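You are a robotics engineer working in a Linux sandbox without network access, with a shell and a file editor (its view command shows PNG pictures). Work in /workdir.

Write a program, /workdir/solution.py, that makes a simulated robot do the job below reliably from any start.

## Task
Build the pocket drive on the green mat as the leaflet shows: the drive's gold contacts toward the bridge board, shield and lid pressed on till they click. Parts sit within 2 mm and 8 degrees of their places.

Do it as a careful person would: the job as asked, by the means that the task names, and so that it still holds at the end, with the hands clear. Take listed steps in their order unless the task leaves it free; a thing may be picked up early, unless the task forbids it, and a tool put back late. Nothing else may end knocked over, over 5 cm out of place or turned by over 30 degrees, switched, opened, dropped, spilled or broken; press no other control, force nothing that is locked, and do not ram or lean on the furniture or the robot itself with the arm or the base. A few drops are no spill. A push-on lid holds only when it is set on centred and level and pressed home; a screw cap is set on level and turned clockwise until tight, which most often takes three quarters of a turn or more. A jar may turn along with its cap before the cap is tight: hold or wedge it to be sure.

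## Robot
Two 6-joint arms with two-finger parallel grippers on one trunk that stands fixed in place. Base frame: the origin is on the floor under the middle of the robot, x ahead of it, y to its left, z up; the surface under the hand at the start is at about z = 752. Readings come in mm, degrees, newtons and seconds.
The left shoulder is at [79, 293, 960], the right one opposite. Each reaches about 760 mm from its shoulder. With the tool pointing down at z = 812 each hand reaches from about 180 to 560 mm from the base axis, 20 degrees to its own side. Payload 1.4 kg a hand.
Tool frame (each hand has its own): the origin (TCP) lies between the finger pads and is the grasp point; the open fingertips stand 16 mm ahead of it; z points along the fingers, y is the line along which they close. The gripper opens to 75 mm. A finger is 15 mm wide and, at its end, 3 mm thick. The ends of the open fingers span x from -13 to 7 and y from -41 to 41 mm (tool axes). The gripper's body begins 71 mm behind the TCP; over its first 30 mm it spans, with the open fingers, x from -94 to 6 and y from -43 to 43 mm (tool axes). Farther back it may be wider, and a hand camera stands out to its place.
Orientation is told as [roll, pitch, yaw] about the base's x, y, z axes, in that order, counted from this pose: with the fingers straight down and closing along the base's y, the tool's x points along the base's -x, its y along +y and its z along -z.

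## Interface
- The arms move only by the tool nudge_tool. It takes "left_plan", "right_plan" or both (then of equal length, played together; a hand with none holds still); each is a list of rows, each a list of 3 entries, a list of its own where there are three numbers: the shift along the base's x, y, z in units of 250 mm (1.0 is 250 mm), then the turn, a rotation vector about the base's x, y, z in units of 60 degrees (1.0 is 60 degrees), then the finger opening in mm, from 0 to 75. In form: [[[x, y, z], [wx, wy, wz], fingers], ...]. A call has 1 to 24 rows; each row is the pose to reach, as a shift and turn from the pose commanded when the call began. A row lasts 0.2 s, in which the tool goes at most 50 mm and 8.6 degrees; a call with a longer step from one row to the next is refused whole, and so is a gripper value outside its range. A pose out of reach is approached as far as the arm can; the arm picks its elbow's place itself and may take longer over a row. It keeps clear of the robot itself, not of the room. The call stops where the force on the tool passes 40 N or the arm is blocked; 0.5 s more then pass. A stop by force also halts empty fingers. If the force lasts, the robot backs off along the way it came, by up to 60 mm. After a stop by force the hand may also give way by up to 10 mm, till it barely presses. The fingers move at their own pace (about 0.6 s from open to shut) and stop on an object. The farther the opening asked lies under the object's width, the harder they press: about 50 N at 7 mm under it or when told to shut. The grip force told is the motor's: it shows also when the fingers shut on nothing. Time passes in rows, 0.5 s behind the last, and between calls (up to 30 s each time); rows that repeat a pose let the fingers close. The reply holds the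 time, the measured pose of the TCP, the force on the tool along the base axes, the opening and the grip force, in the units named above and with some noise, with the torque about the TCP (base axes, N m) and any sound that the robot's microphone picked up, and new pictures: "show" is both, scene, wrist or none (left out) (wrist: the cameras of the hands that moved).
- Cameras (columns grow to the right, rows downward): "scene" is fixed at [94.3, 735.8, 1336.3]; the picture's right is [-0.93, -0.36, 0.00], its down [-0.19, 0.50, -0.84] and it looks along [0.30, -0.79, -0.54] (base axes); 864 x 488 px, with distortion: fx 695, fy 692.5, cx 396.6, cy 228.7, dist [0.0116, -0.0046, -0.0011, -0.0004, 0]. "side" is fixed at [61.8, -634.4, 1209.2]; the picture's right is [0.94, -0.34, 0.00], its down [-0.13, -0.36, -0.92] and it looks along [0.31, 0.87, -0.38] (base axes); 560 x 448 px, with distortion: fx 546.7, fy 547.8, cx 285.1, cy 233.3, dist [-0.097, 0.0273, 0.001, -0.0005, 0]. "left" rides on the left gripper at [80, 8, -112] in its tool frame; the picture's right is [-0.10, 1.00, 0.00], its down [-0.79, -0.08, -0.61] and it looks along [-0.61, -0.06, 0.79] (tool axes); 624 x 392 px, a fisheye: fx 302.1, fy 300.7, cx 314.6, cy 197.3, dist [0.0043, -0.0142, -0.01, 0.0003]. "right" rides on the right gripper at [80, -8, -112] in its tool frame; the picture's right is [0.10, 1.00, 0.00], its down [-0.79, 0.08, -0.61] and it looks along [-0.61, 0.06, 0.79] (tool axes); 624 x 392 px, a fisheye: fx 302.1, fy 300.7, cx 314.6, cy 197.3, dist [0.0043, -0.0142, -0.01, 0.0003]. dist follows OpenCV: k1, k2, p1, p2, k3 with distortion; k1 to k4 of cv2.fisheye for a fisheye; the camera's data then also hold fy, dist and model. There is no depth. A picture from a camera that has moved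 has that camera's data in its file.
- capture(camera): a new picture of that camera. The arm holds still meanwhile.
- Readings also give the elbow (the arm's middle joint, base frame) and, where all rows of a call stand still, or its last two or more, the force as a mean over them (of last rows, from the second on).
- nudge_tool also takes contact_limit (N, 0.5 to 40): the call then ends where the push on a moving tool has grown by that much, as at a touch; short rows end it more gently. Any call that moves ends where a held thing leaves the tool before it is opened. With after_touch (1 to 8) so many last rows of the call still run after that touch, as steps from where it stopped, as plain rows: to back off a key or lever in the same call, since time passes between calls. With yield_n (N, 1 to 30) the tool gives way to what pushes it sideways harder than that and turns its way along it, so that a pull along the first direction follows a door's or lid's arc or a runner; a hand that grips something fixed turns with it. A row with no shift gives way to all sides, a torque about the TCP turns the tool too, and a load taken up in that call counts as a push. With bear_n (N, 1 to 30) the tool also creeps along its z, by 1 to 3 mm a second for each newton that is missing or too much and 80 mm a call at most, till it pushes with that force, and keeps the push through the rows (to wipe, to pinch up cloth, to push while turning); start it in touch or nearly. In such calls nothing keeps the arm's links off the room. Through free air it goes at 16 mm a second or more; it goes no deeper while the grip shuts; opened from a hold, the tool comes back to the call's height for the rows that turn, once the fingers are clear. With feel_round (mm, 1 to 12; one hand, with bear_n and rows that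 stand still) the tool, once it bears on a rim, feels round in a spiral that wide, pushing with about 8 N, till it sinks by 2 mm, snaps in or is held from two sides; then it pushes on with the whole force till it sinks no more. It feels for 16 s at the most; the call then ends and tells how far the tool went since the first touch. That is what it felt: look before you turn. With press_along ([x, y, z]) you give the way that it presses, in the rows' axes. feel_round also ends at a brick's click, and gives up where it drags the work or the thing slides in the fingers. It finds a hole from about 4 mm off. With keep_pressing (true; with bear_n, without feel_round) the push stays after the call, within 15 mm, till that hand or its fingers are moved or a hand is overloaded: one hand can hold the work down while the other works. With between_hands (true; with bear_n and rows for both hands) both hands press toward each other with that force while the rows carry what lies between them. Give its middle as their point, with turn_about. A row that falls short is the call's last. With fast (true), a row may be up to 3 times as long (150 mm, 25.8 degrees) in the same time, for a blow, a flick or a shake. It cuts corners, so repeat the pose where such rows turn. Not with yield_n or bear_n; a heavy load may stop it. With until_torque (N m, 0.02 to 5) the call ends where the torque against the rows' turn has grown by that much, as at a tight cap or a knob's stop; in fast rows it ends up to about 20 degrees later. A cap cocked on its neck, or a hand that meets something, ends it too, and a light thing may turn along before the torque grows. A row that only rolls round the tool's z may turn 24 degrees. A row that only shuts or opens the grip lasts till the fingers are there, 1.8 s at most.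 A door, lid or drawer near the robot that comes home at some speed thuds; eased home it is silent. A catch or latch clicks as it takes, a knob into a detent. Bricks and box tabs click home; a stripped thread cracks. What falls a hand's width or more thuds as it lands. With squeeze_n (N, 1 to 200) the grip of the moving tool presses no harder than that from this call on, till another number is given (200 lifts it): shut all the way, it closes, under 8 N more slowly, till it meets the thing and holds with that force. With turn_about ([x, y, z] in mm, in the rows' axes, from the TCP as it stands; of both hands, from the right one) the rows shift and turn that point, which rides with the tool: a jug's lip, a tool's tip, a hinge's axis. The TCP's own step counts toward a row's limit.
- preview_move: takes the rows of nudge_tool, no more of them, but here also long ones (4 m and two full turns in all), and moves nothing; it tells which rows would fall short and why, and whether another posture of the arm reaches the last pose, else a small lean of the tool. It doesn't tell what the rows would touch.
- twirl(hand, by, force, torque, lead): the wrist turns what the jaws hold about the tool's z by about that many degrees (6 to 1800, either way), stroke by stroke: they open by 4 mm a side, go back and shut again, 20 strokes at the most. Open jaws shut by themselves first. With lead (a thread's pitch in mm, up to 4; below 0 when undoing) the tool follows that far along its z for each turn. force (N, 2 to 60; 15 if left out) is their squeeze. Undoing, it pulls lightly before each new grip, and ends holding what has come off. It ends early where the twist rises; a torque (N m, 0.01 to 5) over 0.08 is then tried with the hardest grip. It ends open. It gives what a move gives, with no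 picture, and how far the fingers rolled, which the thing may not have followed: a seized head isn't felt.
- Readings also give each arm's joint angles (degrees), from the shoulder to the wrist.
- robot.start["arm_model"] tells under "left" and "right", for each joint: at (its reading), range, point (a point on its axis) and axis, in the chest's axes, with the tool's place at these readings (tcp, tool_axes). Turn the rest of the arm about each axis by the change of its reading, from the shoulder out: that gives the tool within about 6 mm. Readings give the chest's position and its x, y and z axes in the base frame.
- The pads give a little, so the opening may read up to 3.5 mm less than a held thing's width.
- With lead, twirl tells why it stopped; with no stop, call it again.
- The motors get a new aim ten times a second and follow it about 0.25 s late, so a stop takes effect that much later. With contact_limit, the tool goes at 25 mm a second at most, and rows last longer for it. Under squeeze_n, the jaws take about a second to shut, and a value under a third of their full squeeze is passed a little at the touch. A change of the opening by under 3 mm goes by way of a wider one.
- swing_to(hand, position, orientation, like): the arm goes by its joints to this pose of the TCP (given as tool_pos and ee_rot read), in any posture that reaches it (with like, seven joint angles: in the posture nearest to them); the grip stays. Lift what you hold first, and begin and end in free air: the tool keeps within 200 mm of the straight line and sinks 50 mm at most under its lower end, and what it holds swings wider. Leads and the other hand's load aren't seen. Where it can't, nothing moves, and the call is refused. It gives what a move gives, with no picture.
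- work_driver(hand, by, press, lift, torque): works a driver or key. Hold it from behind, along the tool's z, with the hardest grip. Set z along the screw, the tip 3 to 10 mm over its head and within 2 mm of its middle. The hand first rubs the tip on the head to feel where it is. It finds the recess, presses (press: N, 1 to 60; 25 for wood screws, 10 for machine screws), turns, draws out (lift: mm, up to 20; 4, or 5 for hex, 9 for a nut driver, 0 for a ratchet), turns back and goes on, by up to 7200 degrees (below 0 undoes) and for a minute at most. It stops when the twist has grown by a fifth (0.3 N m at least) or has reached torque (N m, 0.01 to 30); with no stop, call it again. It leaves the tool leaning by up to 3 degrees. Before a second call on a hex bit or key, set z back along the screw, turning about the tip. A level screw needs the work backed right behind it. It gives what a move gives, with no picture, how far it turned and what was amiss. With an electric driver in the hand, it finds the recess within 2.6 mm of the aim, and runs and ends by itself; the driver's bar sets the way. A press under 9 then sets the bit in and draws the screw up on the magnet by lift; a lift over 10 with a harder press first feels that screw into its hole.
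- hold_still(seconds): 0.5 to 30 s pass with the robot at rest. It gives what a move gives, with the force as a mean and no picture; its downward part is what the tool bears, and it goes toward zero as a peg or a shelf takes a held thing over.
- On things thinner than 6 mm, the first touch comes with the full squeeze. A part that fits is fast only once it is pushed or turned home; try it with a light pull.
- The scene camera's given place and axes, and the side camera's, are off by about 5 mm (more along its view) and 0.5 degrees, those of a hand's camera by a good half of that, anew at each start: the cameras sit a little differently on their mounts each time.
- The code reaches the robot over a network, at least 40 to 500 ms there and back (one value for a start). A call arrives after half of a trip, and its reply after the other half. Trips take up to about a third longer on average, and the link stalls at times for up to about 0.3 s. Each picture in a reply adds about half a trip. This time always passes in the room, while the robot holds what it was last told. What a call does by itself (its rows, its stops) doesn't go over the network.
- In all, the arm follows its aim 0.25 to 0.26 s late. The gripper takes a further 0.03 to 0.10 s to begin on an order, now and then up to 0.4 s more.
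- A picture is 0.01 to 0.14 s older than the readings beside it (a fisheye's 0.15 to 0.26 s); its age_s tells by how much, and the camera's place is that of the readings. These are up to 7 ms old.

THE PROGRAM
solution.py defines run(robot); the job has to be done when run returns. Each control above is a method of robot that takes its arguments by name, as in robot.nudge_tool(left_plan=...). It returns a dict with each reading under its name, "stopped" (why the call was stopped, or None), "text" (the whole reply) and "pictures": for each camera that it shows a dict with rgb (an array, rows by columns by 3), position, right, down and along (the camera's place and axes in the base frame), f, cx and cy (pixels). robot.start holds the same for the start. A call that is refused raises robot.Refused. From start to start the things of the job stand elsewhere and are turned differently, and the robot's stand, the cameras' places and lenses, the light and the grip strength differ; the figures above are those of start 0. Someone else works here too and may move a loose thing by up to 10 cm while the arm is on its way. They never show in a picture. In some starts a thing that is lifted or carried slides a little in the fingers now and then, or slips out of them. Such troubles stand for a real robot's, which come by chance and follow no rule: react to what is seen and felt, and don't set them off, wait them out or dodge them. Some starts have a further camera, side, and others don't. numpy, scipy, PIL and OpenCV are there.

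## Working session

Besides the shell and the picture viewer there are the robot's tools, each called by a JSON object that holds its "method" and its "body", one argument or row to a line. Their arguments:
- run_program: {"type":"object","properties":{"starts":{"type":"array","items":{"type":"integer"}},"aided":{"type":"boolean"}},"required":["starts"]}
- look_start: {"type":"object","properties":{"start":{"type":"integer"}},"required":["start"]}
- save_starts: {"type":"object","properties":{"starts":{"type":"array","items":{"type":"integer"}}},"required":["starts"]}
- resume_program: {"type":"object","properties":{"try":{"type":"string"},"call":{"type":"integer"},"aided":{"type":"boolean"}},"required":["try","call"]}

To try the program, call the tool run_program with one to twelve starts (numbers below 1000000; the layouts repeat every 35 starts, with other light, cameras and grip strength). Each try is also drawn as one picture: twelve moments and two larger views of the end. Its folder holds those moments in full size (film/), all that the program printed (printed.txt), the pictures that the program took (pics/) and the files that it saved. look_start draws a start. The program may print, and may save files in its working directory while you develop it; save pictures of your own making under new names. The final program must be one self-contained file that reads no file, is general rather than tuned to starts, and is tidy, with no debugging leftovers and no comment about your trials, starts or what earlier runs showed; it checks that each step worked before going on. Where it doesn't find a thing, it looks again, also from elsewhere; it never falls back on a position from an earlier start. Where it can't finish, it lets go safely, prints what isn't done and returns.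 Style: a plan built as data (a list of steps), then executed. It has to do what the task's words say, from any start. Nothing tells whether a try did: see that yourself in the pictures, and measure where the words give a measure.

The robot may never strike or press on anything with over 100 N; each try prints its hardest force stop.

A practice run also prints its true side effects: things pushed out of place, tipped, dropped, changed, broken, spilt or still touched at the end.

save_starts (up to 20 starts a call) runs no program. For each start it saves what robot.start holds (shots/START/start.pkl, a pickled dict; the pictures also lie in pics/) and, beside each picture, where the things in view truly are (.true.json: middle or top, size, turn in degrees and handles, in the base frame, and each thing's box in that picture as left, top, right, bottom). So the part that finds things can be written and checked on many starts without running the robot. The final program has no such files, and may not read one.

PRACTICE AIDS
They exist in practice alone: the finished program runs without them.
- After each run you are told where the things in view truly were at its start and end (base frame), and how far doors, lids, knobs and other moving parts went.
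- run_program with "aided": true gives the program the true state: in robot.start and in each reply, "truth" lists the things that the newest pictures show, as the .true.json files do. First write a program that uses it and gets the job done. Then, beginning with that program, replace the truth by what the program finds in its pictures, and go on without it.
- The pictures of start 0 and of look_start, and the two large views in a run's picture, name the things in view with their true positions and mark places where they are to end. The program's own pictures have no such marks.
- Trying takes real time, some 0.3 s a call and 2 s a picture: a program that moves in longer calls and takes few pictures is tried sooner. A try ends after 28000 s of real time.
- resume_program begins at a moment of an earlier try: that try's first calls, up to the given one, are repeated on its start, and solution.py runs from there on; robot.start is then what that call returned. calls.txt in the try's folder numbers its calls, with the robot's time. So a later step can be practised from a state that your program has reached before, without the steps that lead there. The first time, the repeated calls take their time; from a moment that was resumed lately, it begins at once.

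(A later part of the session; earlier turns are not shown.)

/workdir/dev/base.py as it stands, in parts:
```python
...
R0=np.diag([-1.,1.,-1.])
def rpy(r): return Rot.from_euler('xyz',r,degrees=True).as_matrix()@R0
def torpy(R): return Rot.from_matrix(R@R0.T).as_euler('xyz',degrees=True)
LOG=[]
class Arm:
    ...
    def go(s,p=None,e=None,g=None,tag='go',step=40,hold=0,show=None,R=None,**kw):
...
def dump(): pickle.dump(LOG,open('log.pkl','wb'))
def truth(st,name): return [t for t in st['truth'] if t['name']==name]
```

View /workdir/view/s1.png

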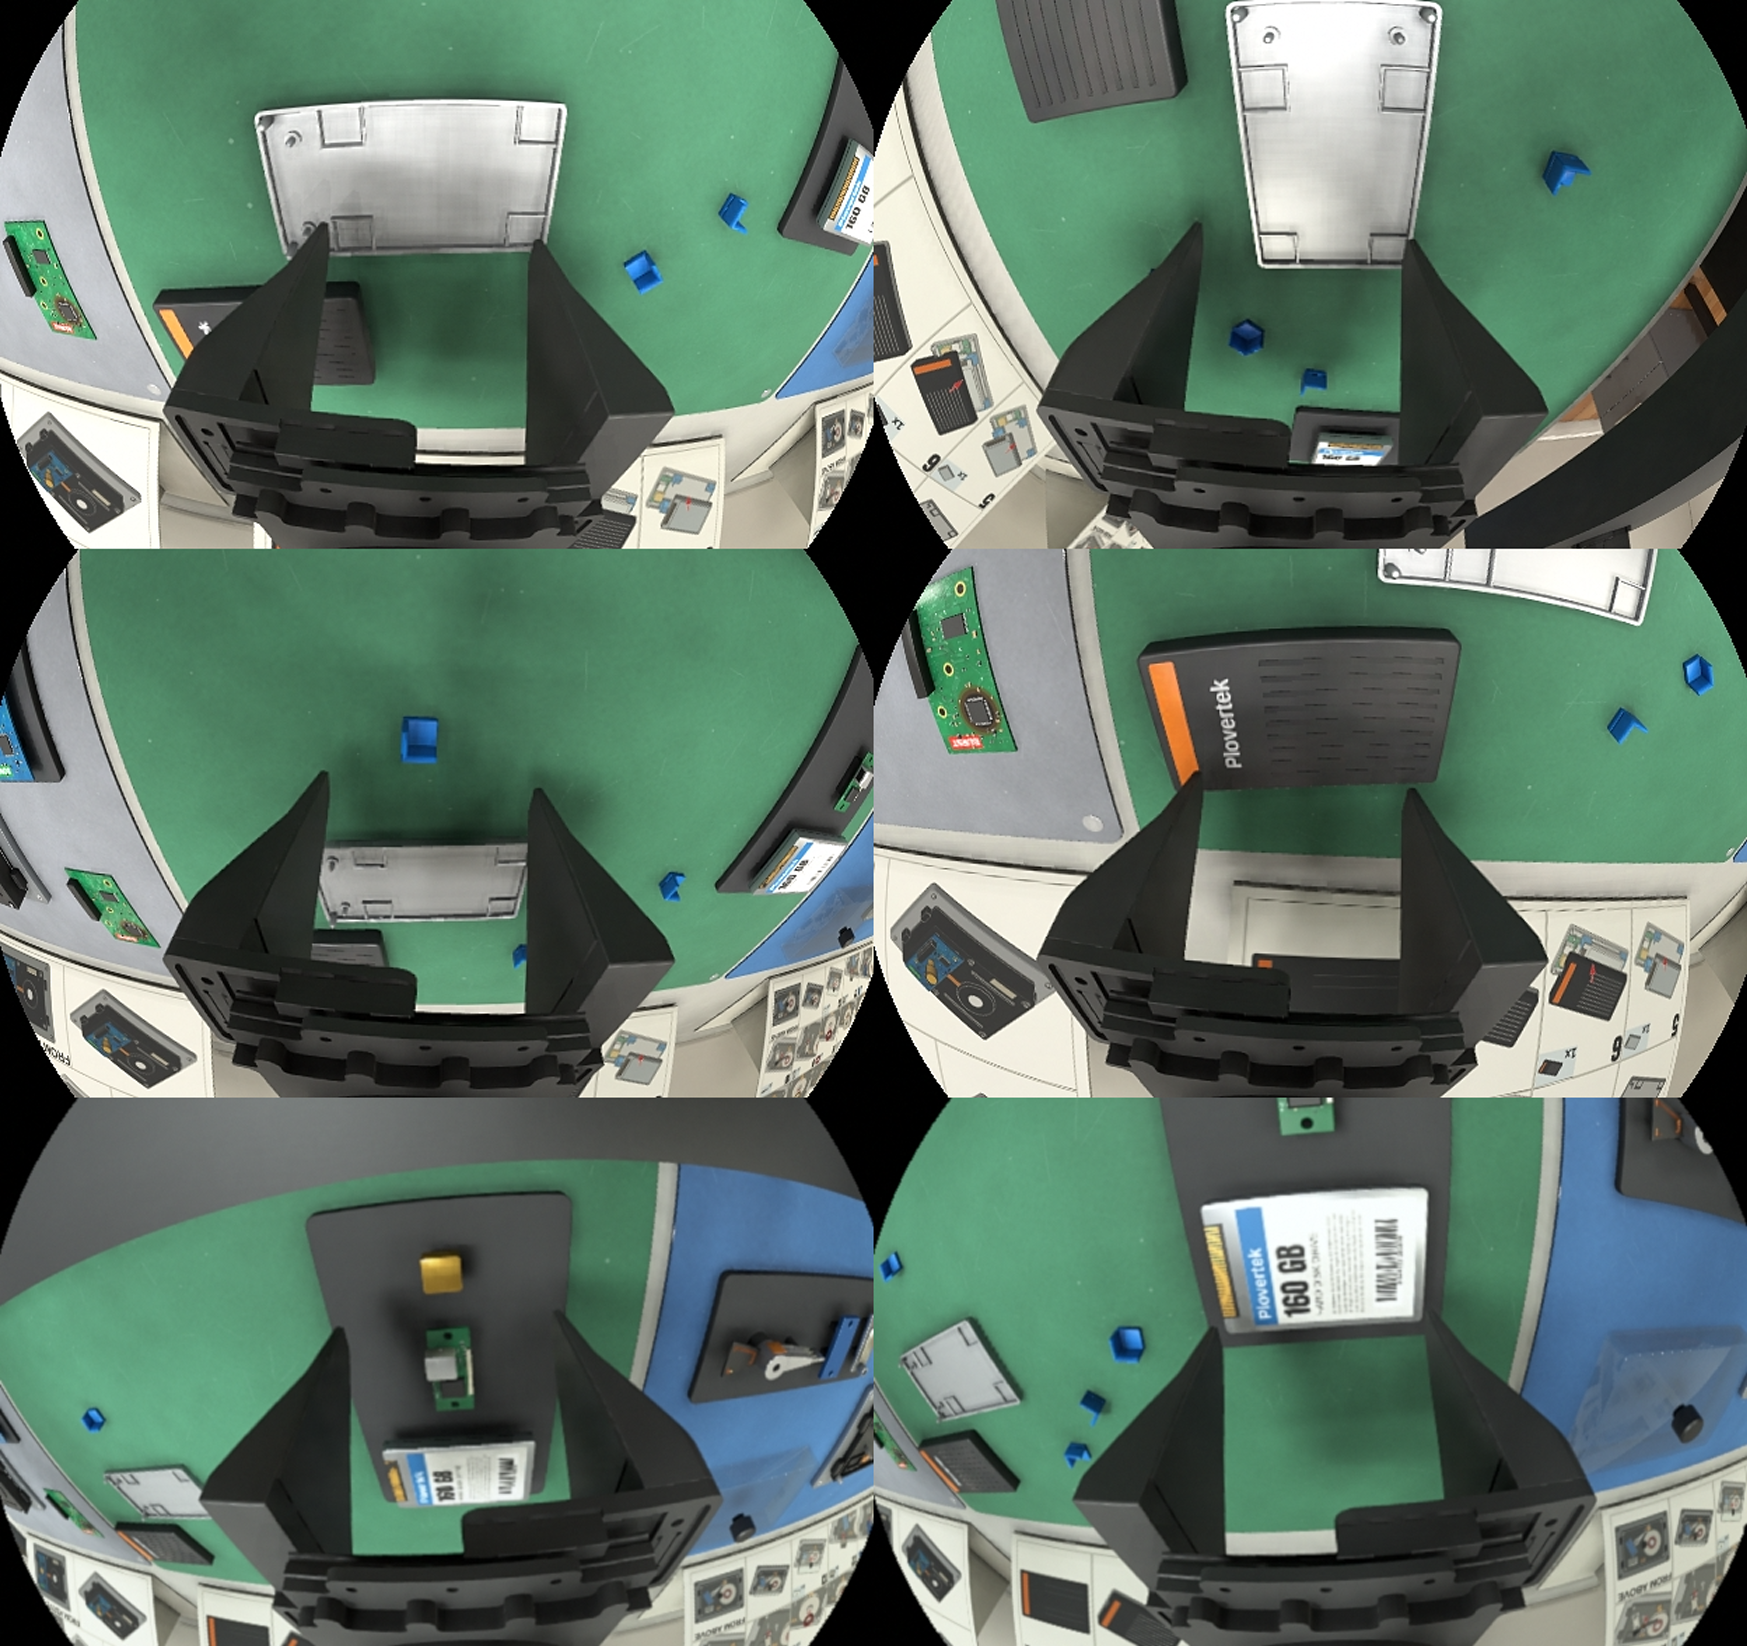

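View /workdir/view/s2.png

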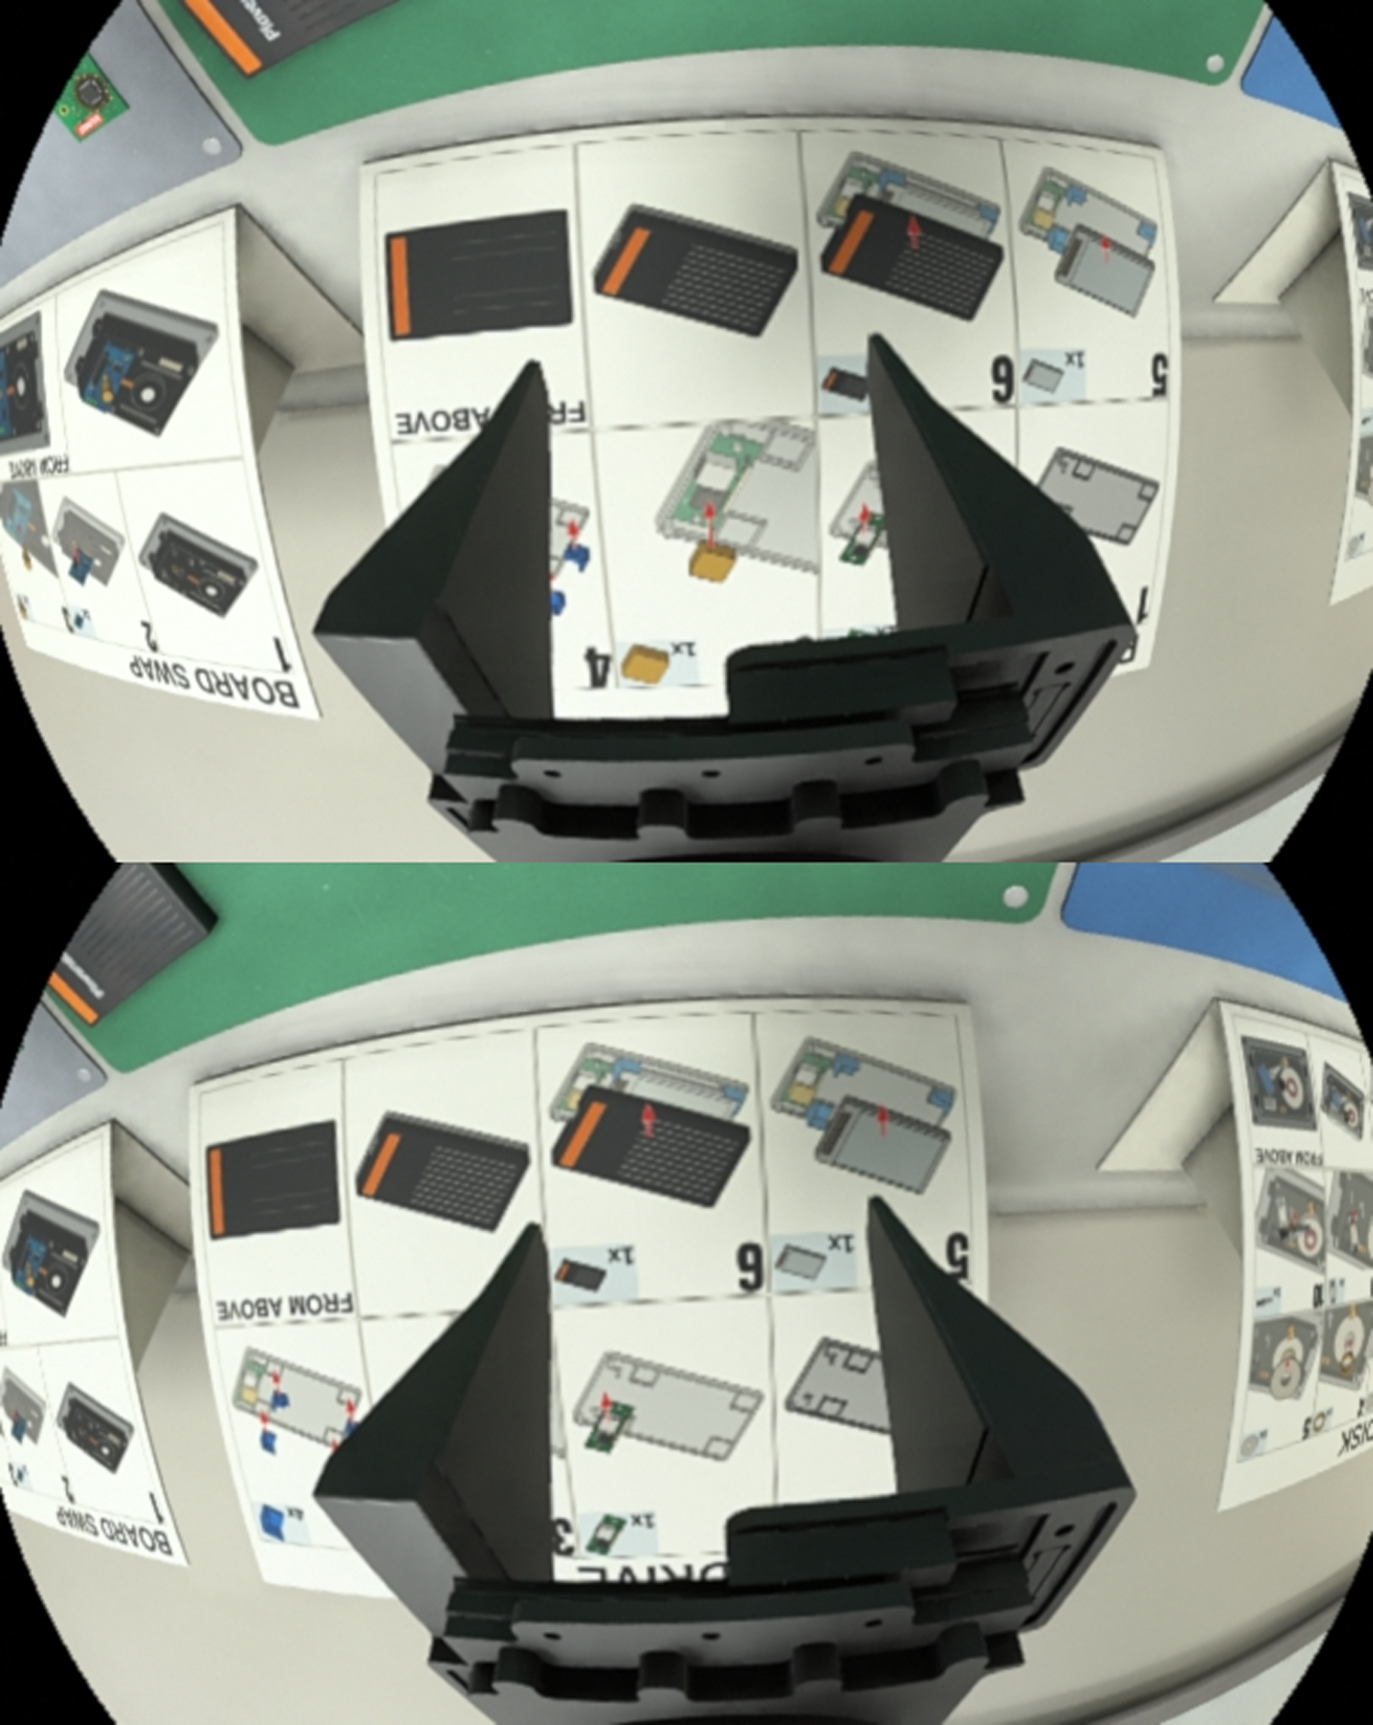

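```bash
cd /workdir; cat > dev/crop.py <<'E'
import sys,cv2,numpy as np
def crop(f,x0,y0,x1,y1,s):
    i=cv2.imread(f)[y0:y1,x0:x1]
    return cv2.resize(i,None,fx=s,fy=s,interpolation=cv2.INTER_CUBIC)
def hcat(ims):
    h=max(i.shape[0] for i in ims)
    return np.hstack([np.pad(i,((0,h-i.shape[0]),(0,4),(0,0))) for i in ims])
def vcat(ims):
    w=max(i.shape[1] for i in ims)
    return np.vstack([np.pad(i,((0,4),(0,w-i.shape[1]),(0,0))) for i in ims])
E
python3 -c "
import sys; sys.path.insert(0,'dev')
from crop import *
P='runs/004_start0/pics/'
cv2.imwrite('view/s1.png',vcat([crop(P+'009_right.png',175,60,415,190,6),hcat([crop(P+'016_right.png',245,0,415,100,6),crop(P+'018_right.png',275,110,325,160,8)])]))
"
```

```text
(no output)
```

View /workdir/view/s1.png

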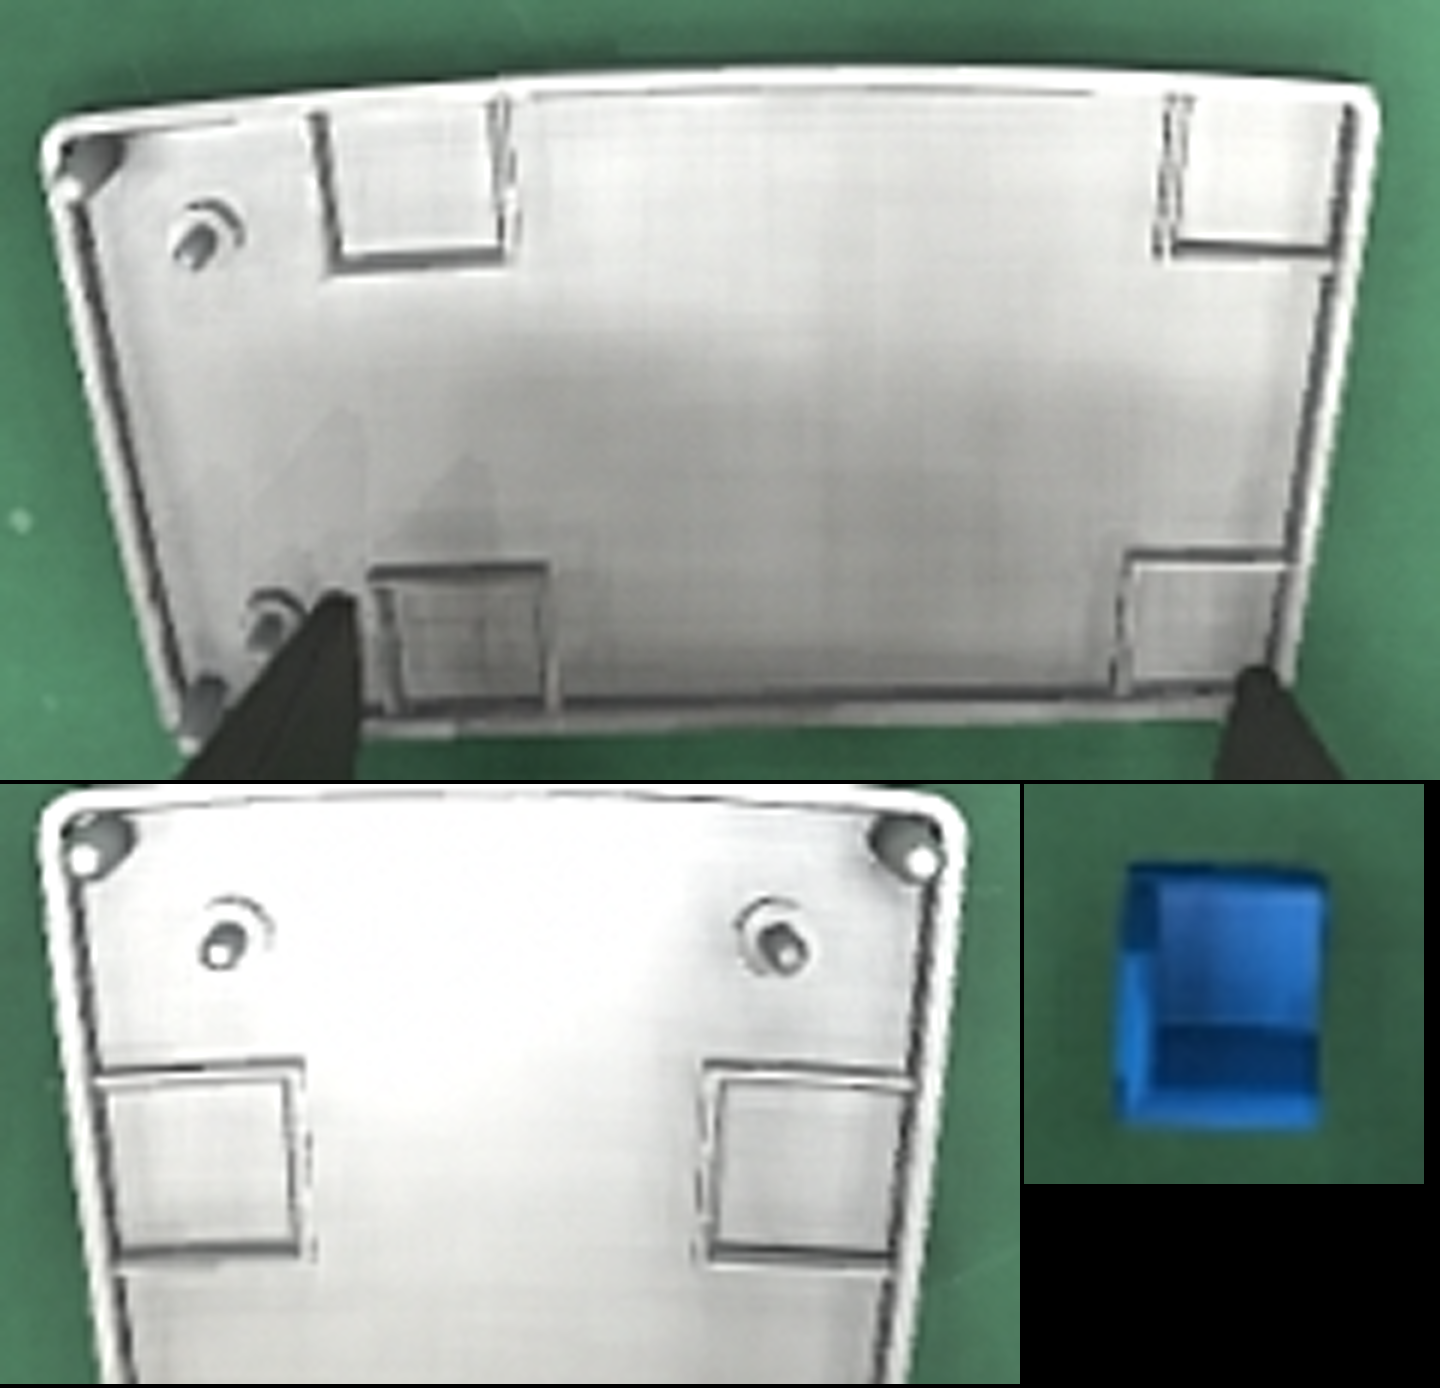

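```bash
cd /workdir; cat > dev/kin0.py <<'E'
import pickle,sys
sys.path.insert(0,'dev')
from base import *
log=pickle.load(open('runs/004_start0/log.pkl','rb'))
st=pickle.load(open('shots/0/start.pkl','rb'))
def fk(m,q):
    R=np.eye(3); t=np.zeros(3)
    for j in range(7):
        a=np.array(m['axis'][j]); 
        if not a.any(): continue
        Rj=Rot.from_rotvec(a/np.linalg.norm(a)*np.radians(q[j]-m['at'][j])).as_matrix(); p=np.array(m['point'][j])
        t=t+R@(p-Rj@p); R=R@Rj
    return R@np.array(m['tcp'])+t+[0,0,960], R@np.array(m['tool_axes']).T
for l in log[::2]:
    h=l['hand']; r=l['rep']
    if h+'_tool_pos' not in r: print(r.keys()); continue
    p,R=fk(st['arm_model'][h],r[h+'_joint angles'])
    print(h,(p-r[h+'_tool_pos']).round(1),(torpy(R)-r[h+'_ee_rot']).round(1))
for s in (1,5,12,20):
    st=pickle.load(open(f'shots/{s}/start.pkl','rb'))
    for h in ('left','right'):
        m=st['arm_model'][h]; c=st['pictures'][h]
        R=rpy(st[h+'_ee_rot']); 
        print(s,h,m['point'][0],m['range'][0],(R.T@(c['position']-st[h+'_tool_pos'])).round(1),(R.T@c['along']).round(3),(R.T@c['right']).round(3),c['f'],c['fy'],c['cx'],c['cy'],c['dist'],c['rgb'].shape)
    print([ (k,st['pictures'][k]['position'],st['pictures'][k]['f'],st['pictures'][k]['rgb'].shape) for k in ('scene','side')])
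E
python3 dev/kin0.py
```

```text
left [ 0.3 -0.2 -0.1] [-0.  0. -0.]
right [ 0.1 -0.3  0.2] [-0.   0.  -0.1]
right [0.4 0.  0.5] [0.1 0.  0. ]
right [ 0.1 -0.3  0. ] [-0.  0.  0.]
right [-0.2  0.1 -0.2] [-0.1 -0.1  0.1]
right [-0.1 -0.3 -0.1] [-0.   0.1 -0.1]
right [-0.3  0.5  0. ] [-0.1 -0.  -0. ]
right [-0.1 -0.4  0.1] [0.  0.  0.1]
right [-0.  -0.5  0.1] [-0.  -0.   0.1]
right [-0.2 -0.3 -0.2] [0.  0.1 0. ]
left [-0.4  0.1 -0.1] [ 0.1  0.1 -0.1]
left [ 0.1 -0.1  0.1] [-0. -0. -0.]
dict_keys(['stopped', 'text', 'taken', 'truth', 'pictures'])
left [-0.3 -0.3  0.1] [-0.   0.  -0.1]
left [0.  0.1 0.2] [-0.1  0.  -0. ]
dict_keys(['stopped', 'text', 'taken', 'truth', 'pictures'])
dict_keys(['stopped', 'text', 'taken', 'truth', 'pictures'])
dict_keys(['stopped', 'text', 'taken', 'truth', 'pictures'])
dict_keys(['stopped', 'text', 'taken', 'truth', 'pictures'])
1 left [60.0, 300.0, -40.9] [-148.0, 173.0] [  78.9    8.4 -112.1] [-0.609 -0.059  0.791] [-0.098  0.995 -0.001] 302.1 300.7 314.6 197.3 [ 0.0043 -0.0142 -0.01    0.0003] (392, 624, 3)
1 right [60.0, -300.0, -40.9] [-148.0, 173.0] [  79.1   -7.8 -111.7] [-0.609  0.059  0.791] [ 0.097  0.995 -0.   ] 302.1 300.7 314.6 197.3 [ 0.0043 -0.0142 -0.01    0.0003] (392, 624, 3)
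[('scene', array([ 588.8, -676.9, 1458.2]), 696.8, (488, 864, 3)), ('side', array([ 208.4,  692.1, 1258.2]), 546.1, (448, 560, 3))]
5 left [60.0, 300.0, -40.9] [-148.0, 173.0] [  80.4    8.8 -111.8] [-0.608 -0.061  0.791] [-0.098  0.995  0.001] 302.1 300.7 314.6 197.3 [ 0.0043 -0.0142 -0.01    0.0003] (392, 624, 3)
5 right [60.0, -300.0, -40.9] [-148.0, 173.0] [  79.8   -7.5 -111.7] [-0.608  0.059  0.792] [0.097 0.995 0.   ] 302.1 300.7 314.6 197.3 [ 0.0043 -0.0142 -0.01    0.0003] (392, 624, 3)
[('scene', array([ 154.3,  562.1, 1390.2]), 696.8, (488, 864, 3)), ('side', array([ 785.7,  607.4, 1270.8]), 499.5, (448, 560, 3))]
12 left [60.0, 300.0, -40.9] [-148.0, 173.0] [  79.8    6.4 -112.3] [-0.609 -0.06   0.791] [-0.098  0.995 -0.   ] 302.1 300.7 314.6 197.3 [ 0.0043 -0.0142 -0.01    0.0003] (392, 624, 3)
12 right [60.0, -300.0, -40.9] [-148.0, 173.0] [  80.6   -8.9 -111.8] [-0.609  0.06   0.791] [ 0.097  0.995 -0.   ] 302.1 300.7 314.6 197.3 [ 0.0043 -0.0142 -0.01    0.0003] (392, 624, 3)
[('scene', array([ 609.2,  763.7, 1556.4]), 670.8, (488, 864, 3)), ('side', array([  16.4,  894.6, 1158.9]), 558.6, (448, 560, 3))]
20 left [60.0, 300.0, -40.9] [-148.0, 173.0] [  79.6    8.9 -112. ] [-0.608 -0.059  0.792] [-0.097  0.995 -0.001] 302.1 300.7 314.6 197.3 [ 0.0043 -0.0142 -0.01    0.0003] (392, 624, 3)
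20 right [60.0, -300.0, -40.9] [-148.0, 173.0] [  79.2   -7.5 -112.1] [-0.609  0.06   0.791] [ 0.097  0.995 -0.001] 302.1 300.7 314.6 197.3 [ 0.0043 -0.0142 -0.01    0.0003] (392, 624, 3)
[('scene', array([ 235.9, -939.1, 1158.4]), 696.8, (488, 864, 3)), ('side', array([  65.7,  644. , 1071.1]), 464.5, (448, 560, 3))]
```

```bash
cd /workdir; cat >> dev/base.py <<'E'
def Rx(a): c,s=math.cos(math.radians(a)),math.sin(math.radians(a)); return np.array([[1,0,0],[0,c,-s],[0,s,c]])
def Ry(a): c,s=math.cos(math.radians(a)),math.sin(math.radians(a)); return np.array([[c,0,s],[0,1,0],[-s,0,c]])
def Rz(a): c,s=math.cos(math.radians(a)),math.sin(math.radians(a)); return np.array([[c,-s,0],[s,c,0],[0,0,1]])
LIM=np.array([[-148,173],[-88,118],[2,175],[-88,88],[2,178],[-118,118]],float)
TOOL=np.array([44.,0,166.3]); SG={'left':1,'right':-1}
def fk(h,q,par=(20,264,252.24,13.76,74,44,166.3)):
    s=SG[h]; A=Rz(-s*q[0]); b=q[1]+q[2]+q[3]
    W=np.array([60,300*s,960.])+A@(np.array([par[0],0,0])+Ry(q[1])[:,2]*par[1]+Ry(q[1]+q[2]-par[3])[:,2]*par[2]+Ry(b)[:,2]*par[4])
    R=A@Ry(b-180)@Rx(s*(q[4]-90))@Rz(s*q[5])@R0
    return W+R@np.array([par[5],0,par[6]]),R
def ik(h,p,R):
    s=SG[h]; W=np.array(p)-R@TOOL-[60,300*s,960]
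    phi=math.degrees(math.atan2(W[1],W[0])); M=Rz(-phi)@R@R0
    b,q5,q6=Rot.from_matrix(M).as_euler('YXZ',degrees=True); b+=180
    r=math.hypot(W[0],W[1])-20-74*math.sin(math.radians(b)); z=W[2]-74*math.cos(math.radians(b))
    c=(r*r+z*z-264**2-252.24**2)/(2*264*252.24)
    if abs(c)>0.995: return None
    e=math.acos(c); q2=math.degrees(math.atan2(r,z)-math.atan2(252.24*math.sin(e),264+252.24*math.cos(e))); q3=math.degrees(e)+13.76
    return np.array([-s*phi,q2,q3,b-q2-q3,90+s*q5,s*q6])
def margin(h,p,R):
    q=ik(h,p,R)
    return -1 if q is None else min((q-LIM[:,0]).min(),(LIM[:,1]-q).min(),q[2]-25)
def q6(rep,h): return np.delete(rep[h+'_joint angles'],2)
E
cat > dev/e2.py <<'E'
def path_ok(a,p,R):
    w=Rot.from_matrix(R@a.R.T).as_rotvec()
    return all(margin(a.h,a.p+(p-a.p)*t,Rot.from_rotvec(w*t).as_matrix()@a.R)>3 for t in np.linspace(0,1,12))
def run(robot):
    rng=np.random.default_rng(1)
    L=Arm(robot,'left'); R=Arm(robot,'right')
    c=np.array(truth(robot.start,'lower case half')[0]['centre'])
    LOG.append(dict(tag='start',rep=robot.start))
    L.go([300,380,965]); R.go([300,-380,965])
    for a in (R,L):
        n=0
        a.go([330,SG[a.h]*150,900],[0,0,0])
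        while n<26:
            e=[rng.uniform(-12,12),rng.uniform(-25,10),rng.uniform(-170,170)]
            if n%2: e[0]=e[1]=0
            Rr=Rz(e[2])@rpy([e[0],e[1],0])
            z=rng.uniform(795,810) if n%3 else rng.uniform(820,900)
            d=Rr@np.array([-0.4,rng.uniform(-.1,.1),1]); cam=Rr@np.array([80,0,-112])
            h=z+cam[2]-755
            p=c-d/-d[2]*h-cam; p[2]=z
            if not path_ok(a,p,Rr): continue
            a.go(p,R=Rr,tag='pose',hold=2,show='wrist'); n+=1
        a.go([330,SG[a.h]*150,900],[0,0,0],step=30)
        a.go([330,SG[a.h]*380,965],[0,0,0])
    dump()
E
cat dev/base.py dev/e2.py > solution.py; cat > dev/kin1.py <<'E'
import pickle,sys
sys.path.insert(0,'dev')
from base import *
log=pickle.load(open('runs/004_start0/log.pkl','rb'))
for l in log[::3]:
    h=l['hand']; r=l['rep']
    if h+'_tool_pos' not in r: continue
    p,R=fk(h,q6(r,h)); print(h,(p-r[h+'_tool_pos']).round(1),(torpy(R)-r[h+'_ee_rot']).round(1),(ik(h,r[h+'_tool_pos'],rpy(r[h+'_ee_rot']))-q6(r,h)).round(2))
E
python3 dev/kin1.py
```

```text
left [ 0.3 -0.2 -0.1] [0. 0. 0.] [-0.04 -0.07  0.06  0.01  0.   -0.04]
right [ 0.1 -0.3 -0. ] [-0.  0.  0.] [ 0.03 -0.03  0.05 -0.06 -0.02  0.03]
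right [-0.3  0.5  0. ] [-0.1 -0.  -0. ] [-0.07  0.04 -0.06  0.1  -0.03 -0.12]
right [-0.1 -0.3 -0.2] [ 0.   0.1 -0. ] [ 0.07 -0.05 -0.01 -0.04  0.05  0.06]
left [-0.   0.6 -0.6] [0.  0.  0.1] [ 0.05  0.01 -0.14  0.11 -0.05 -0.02]
```

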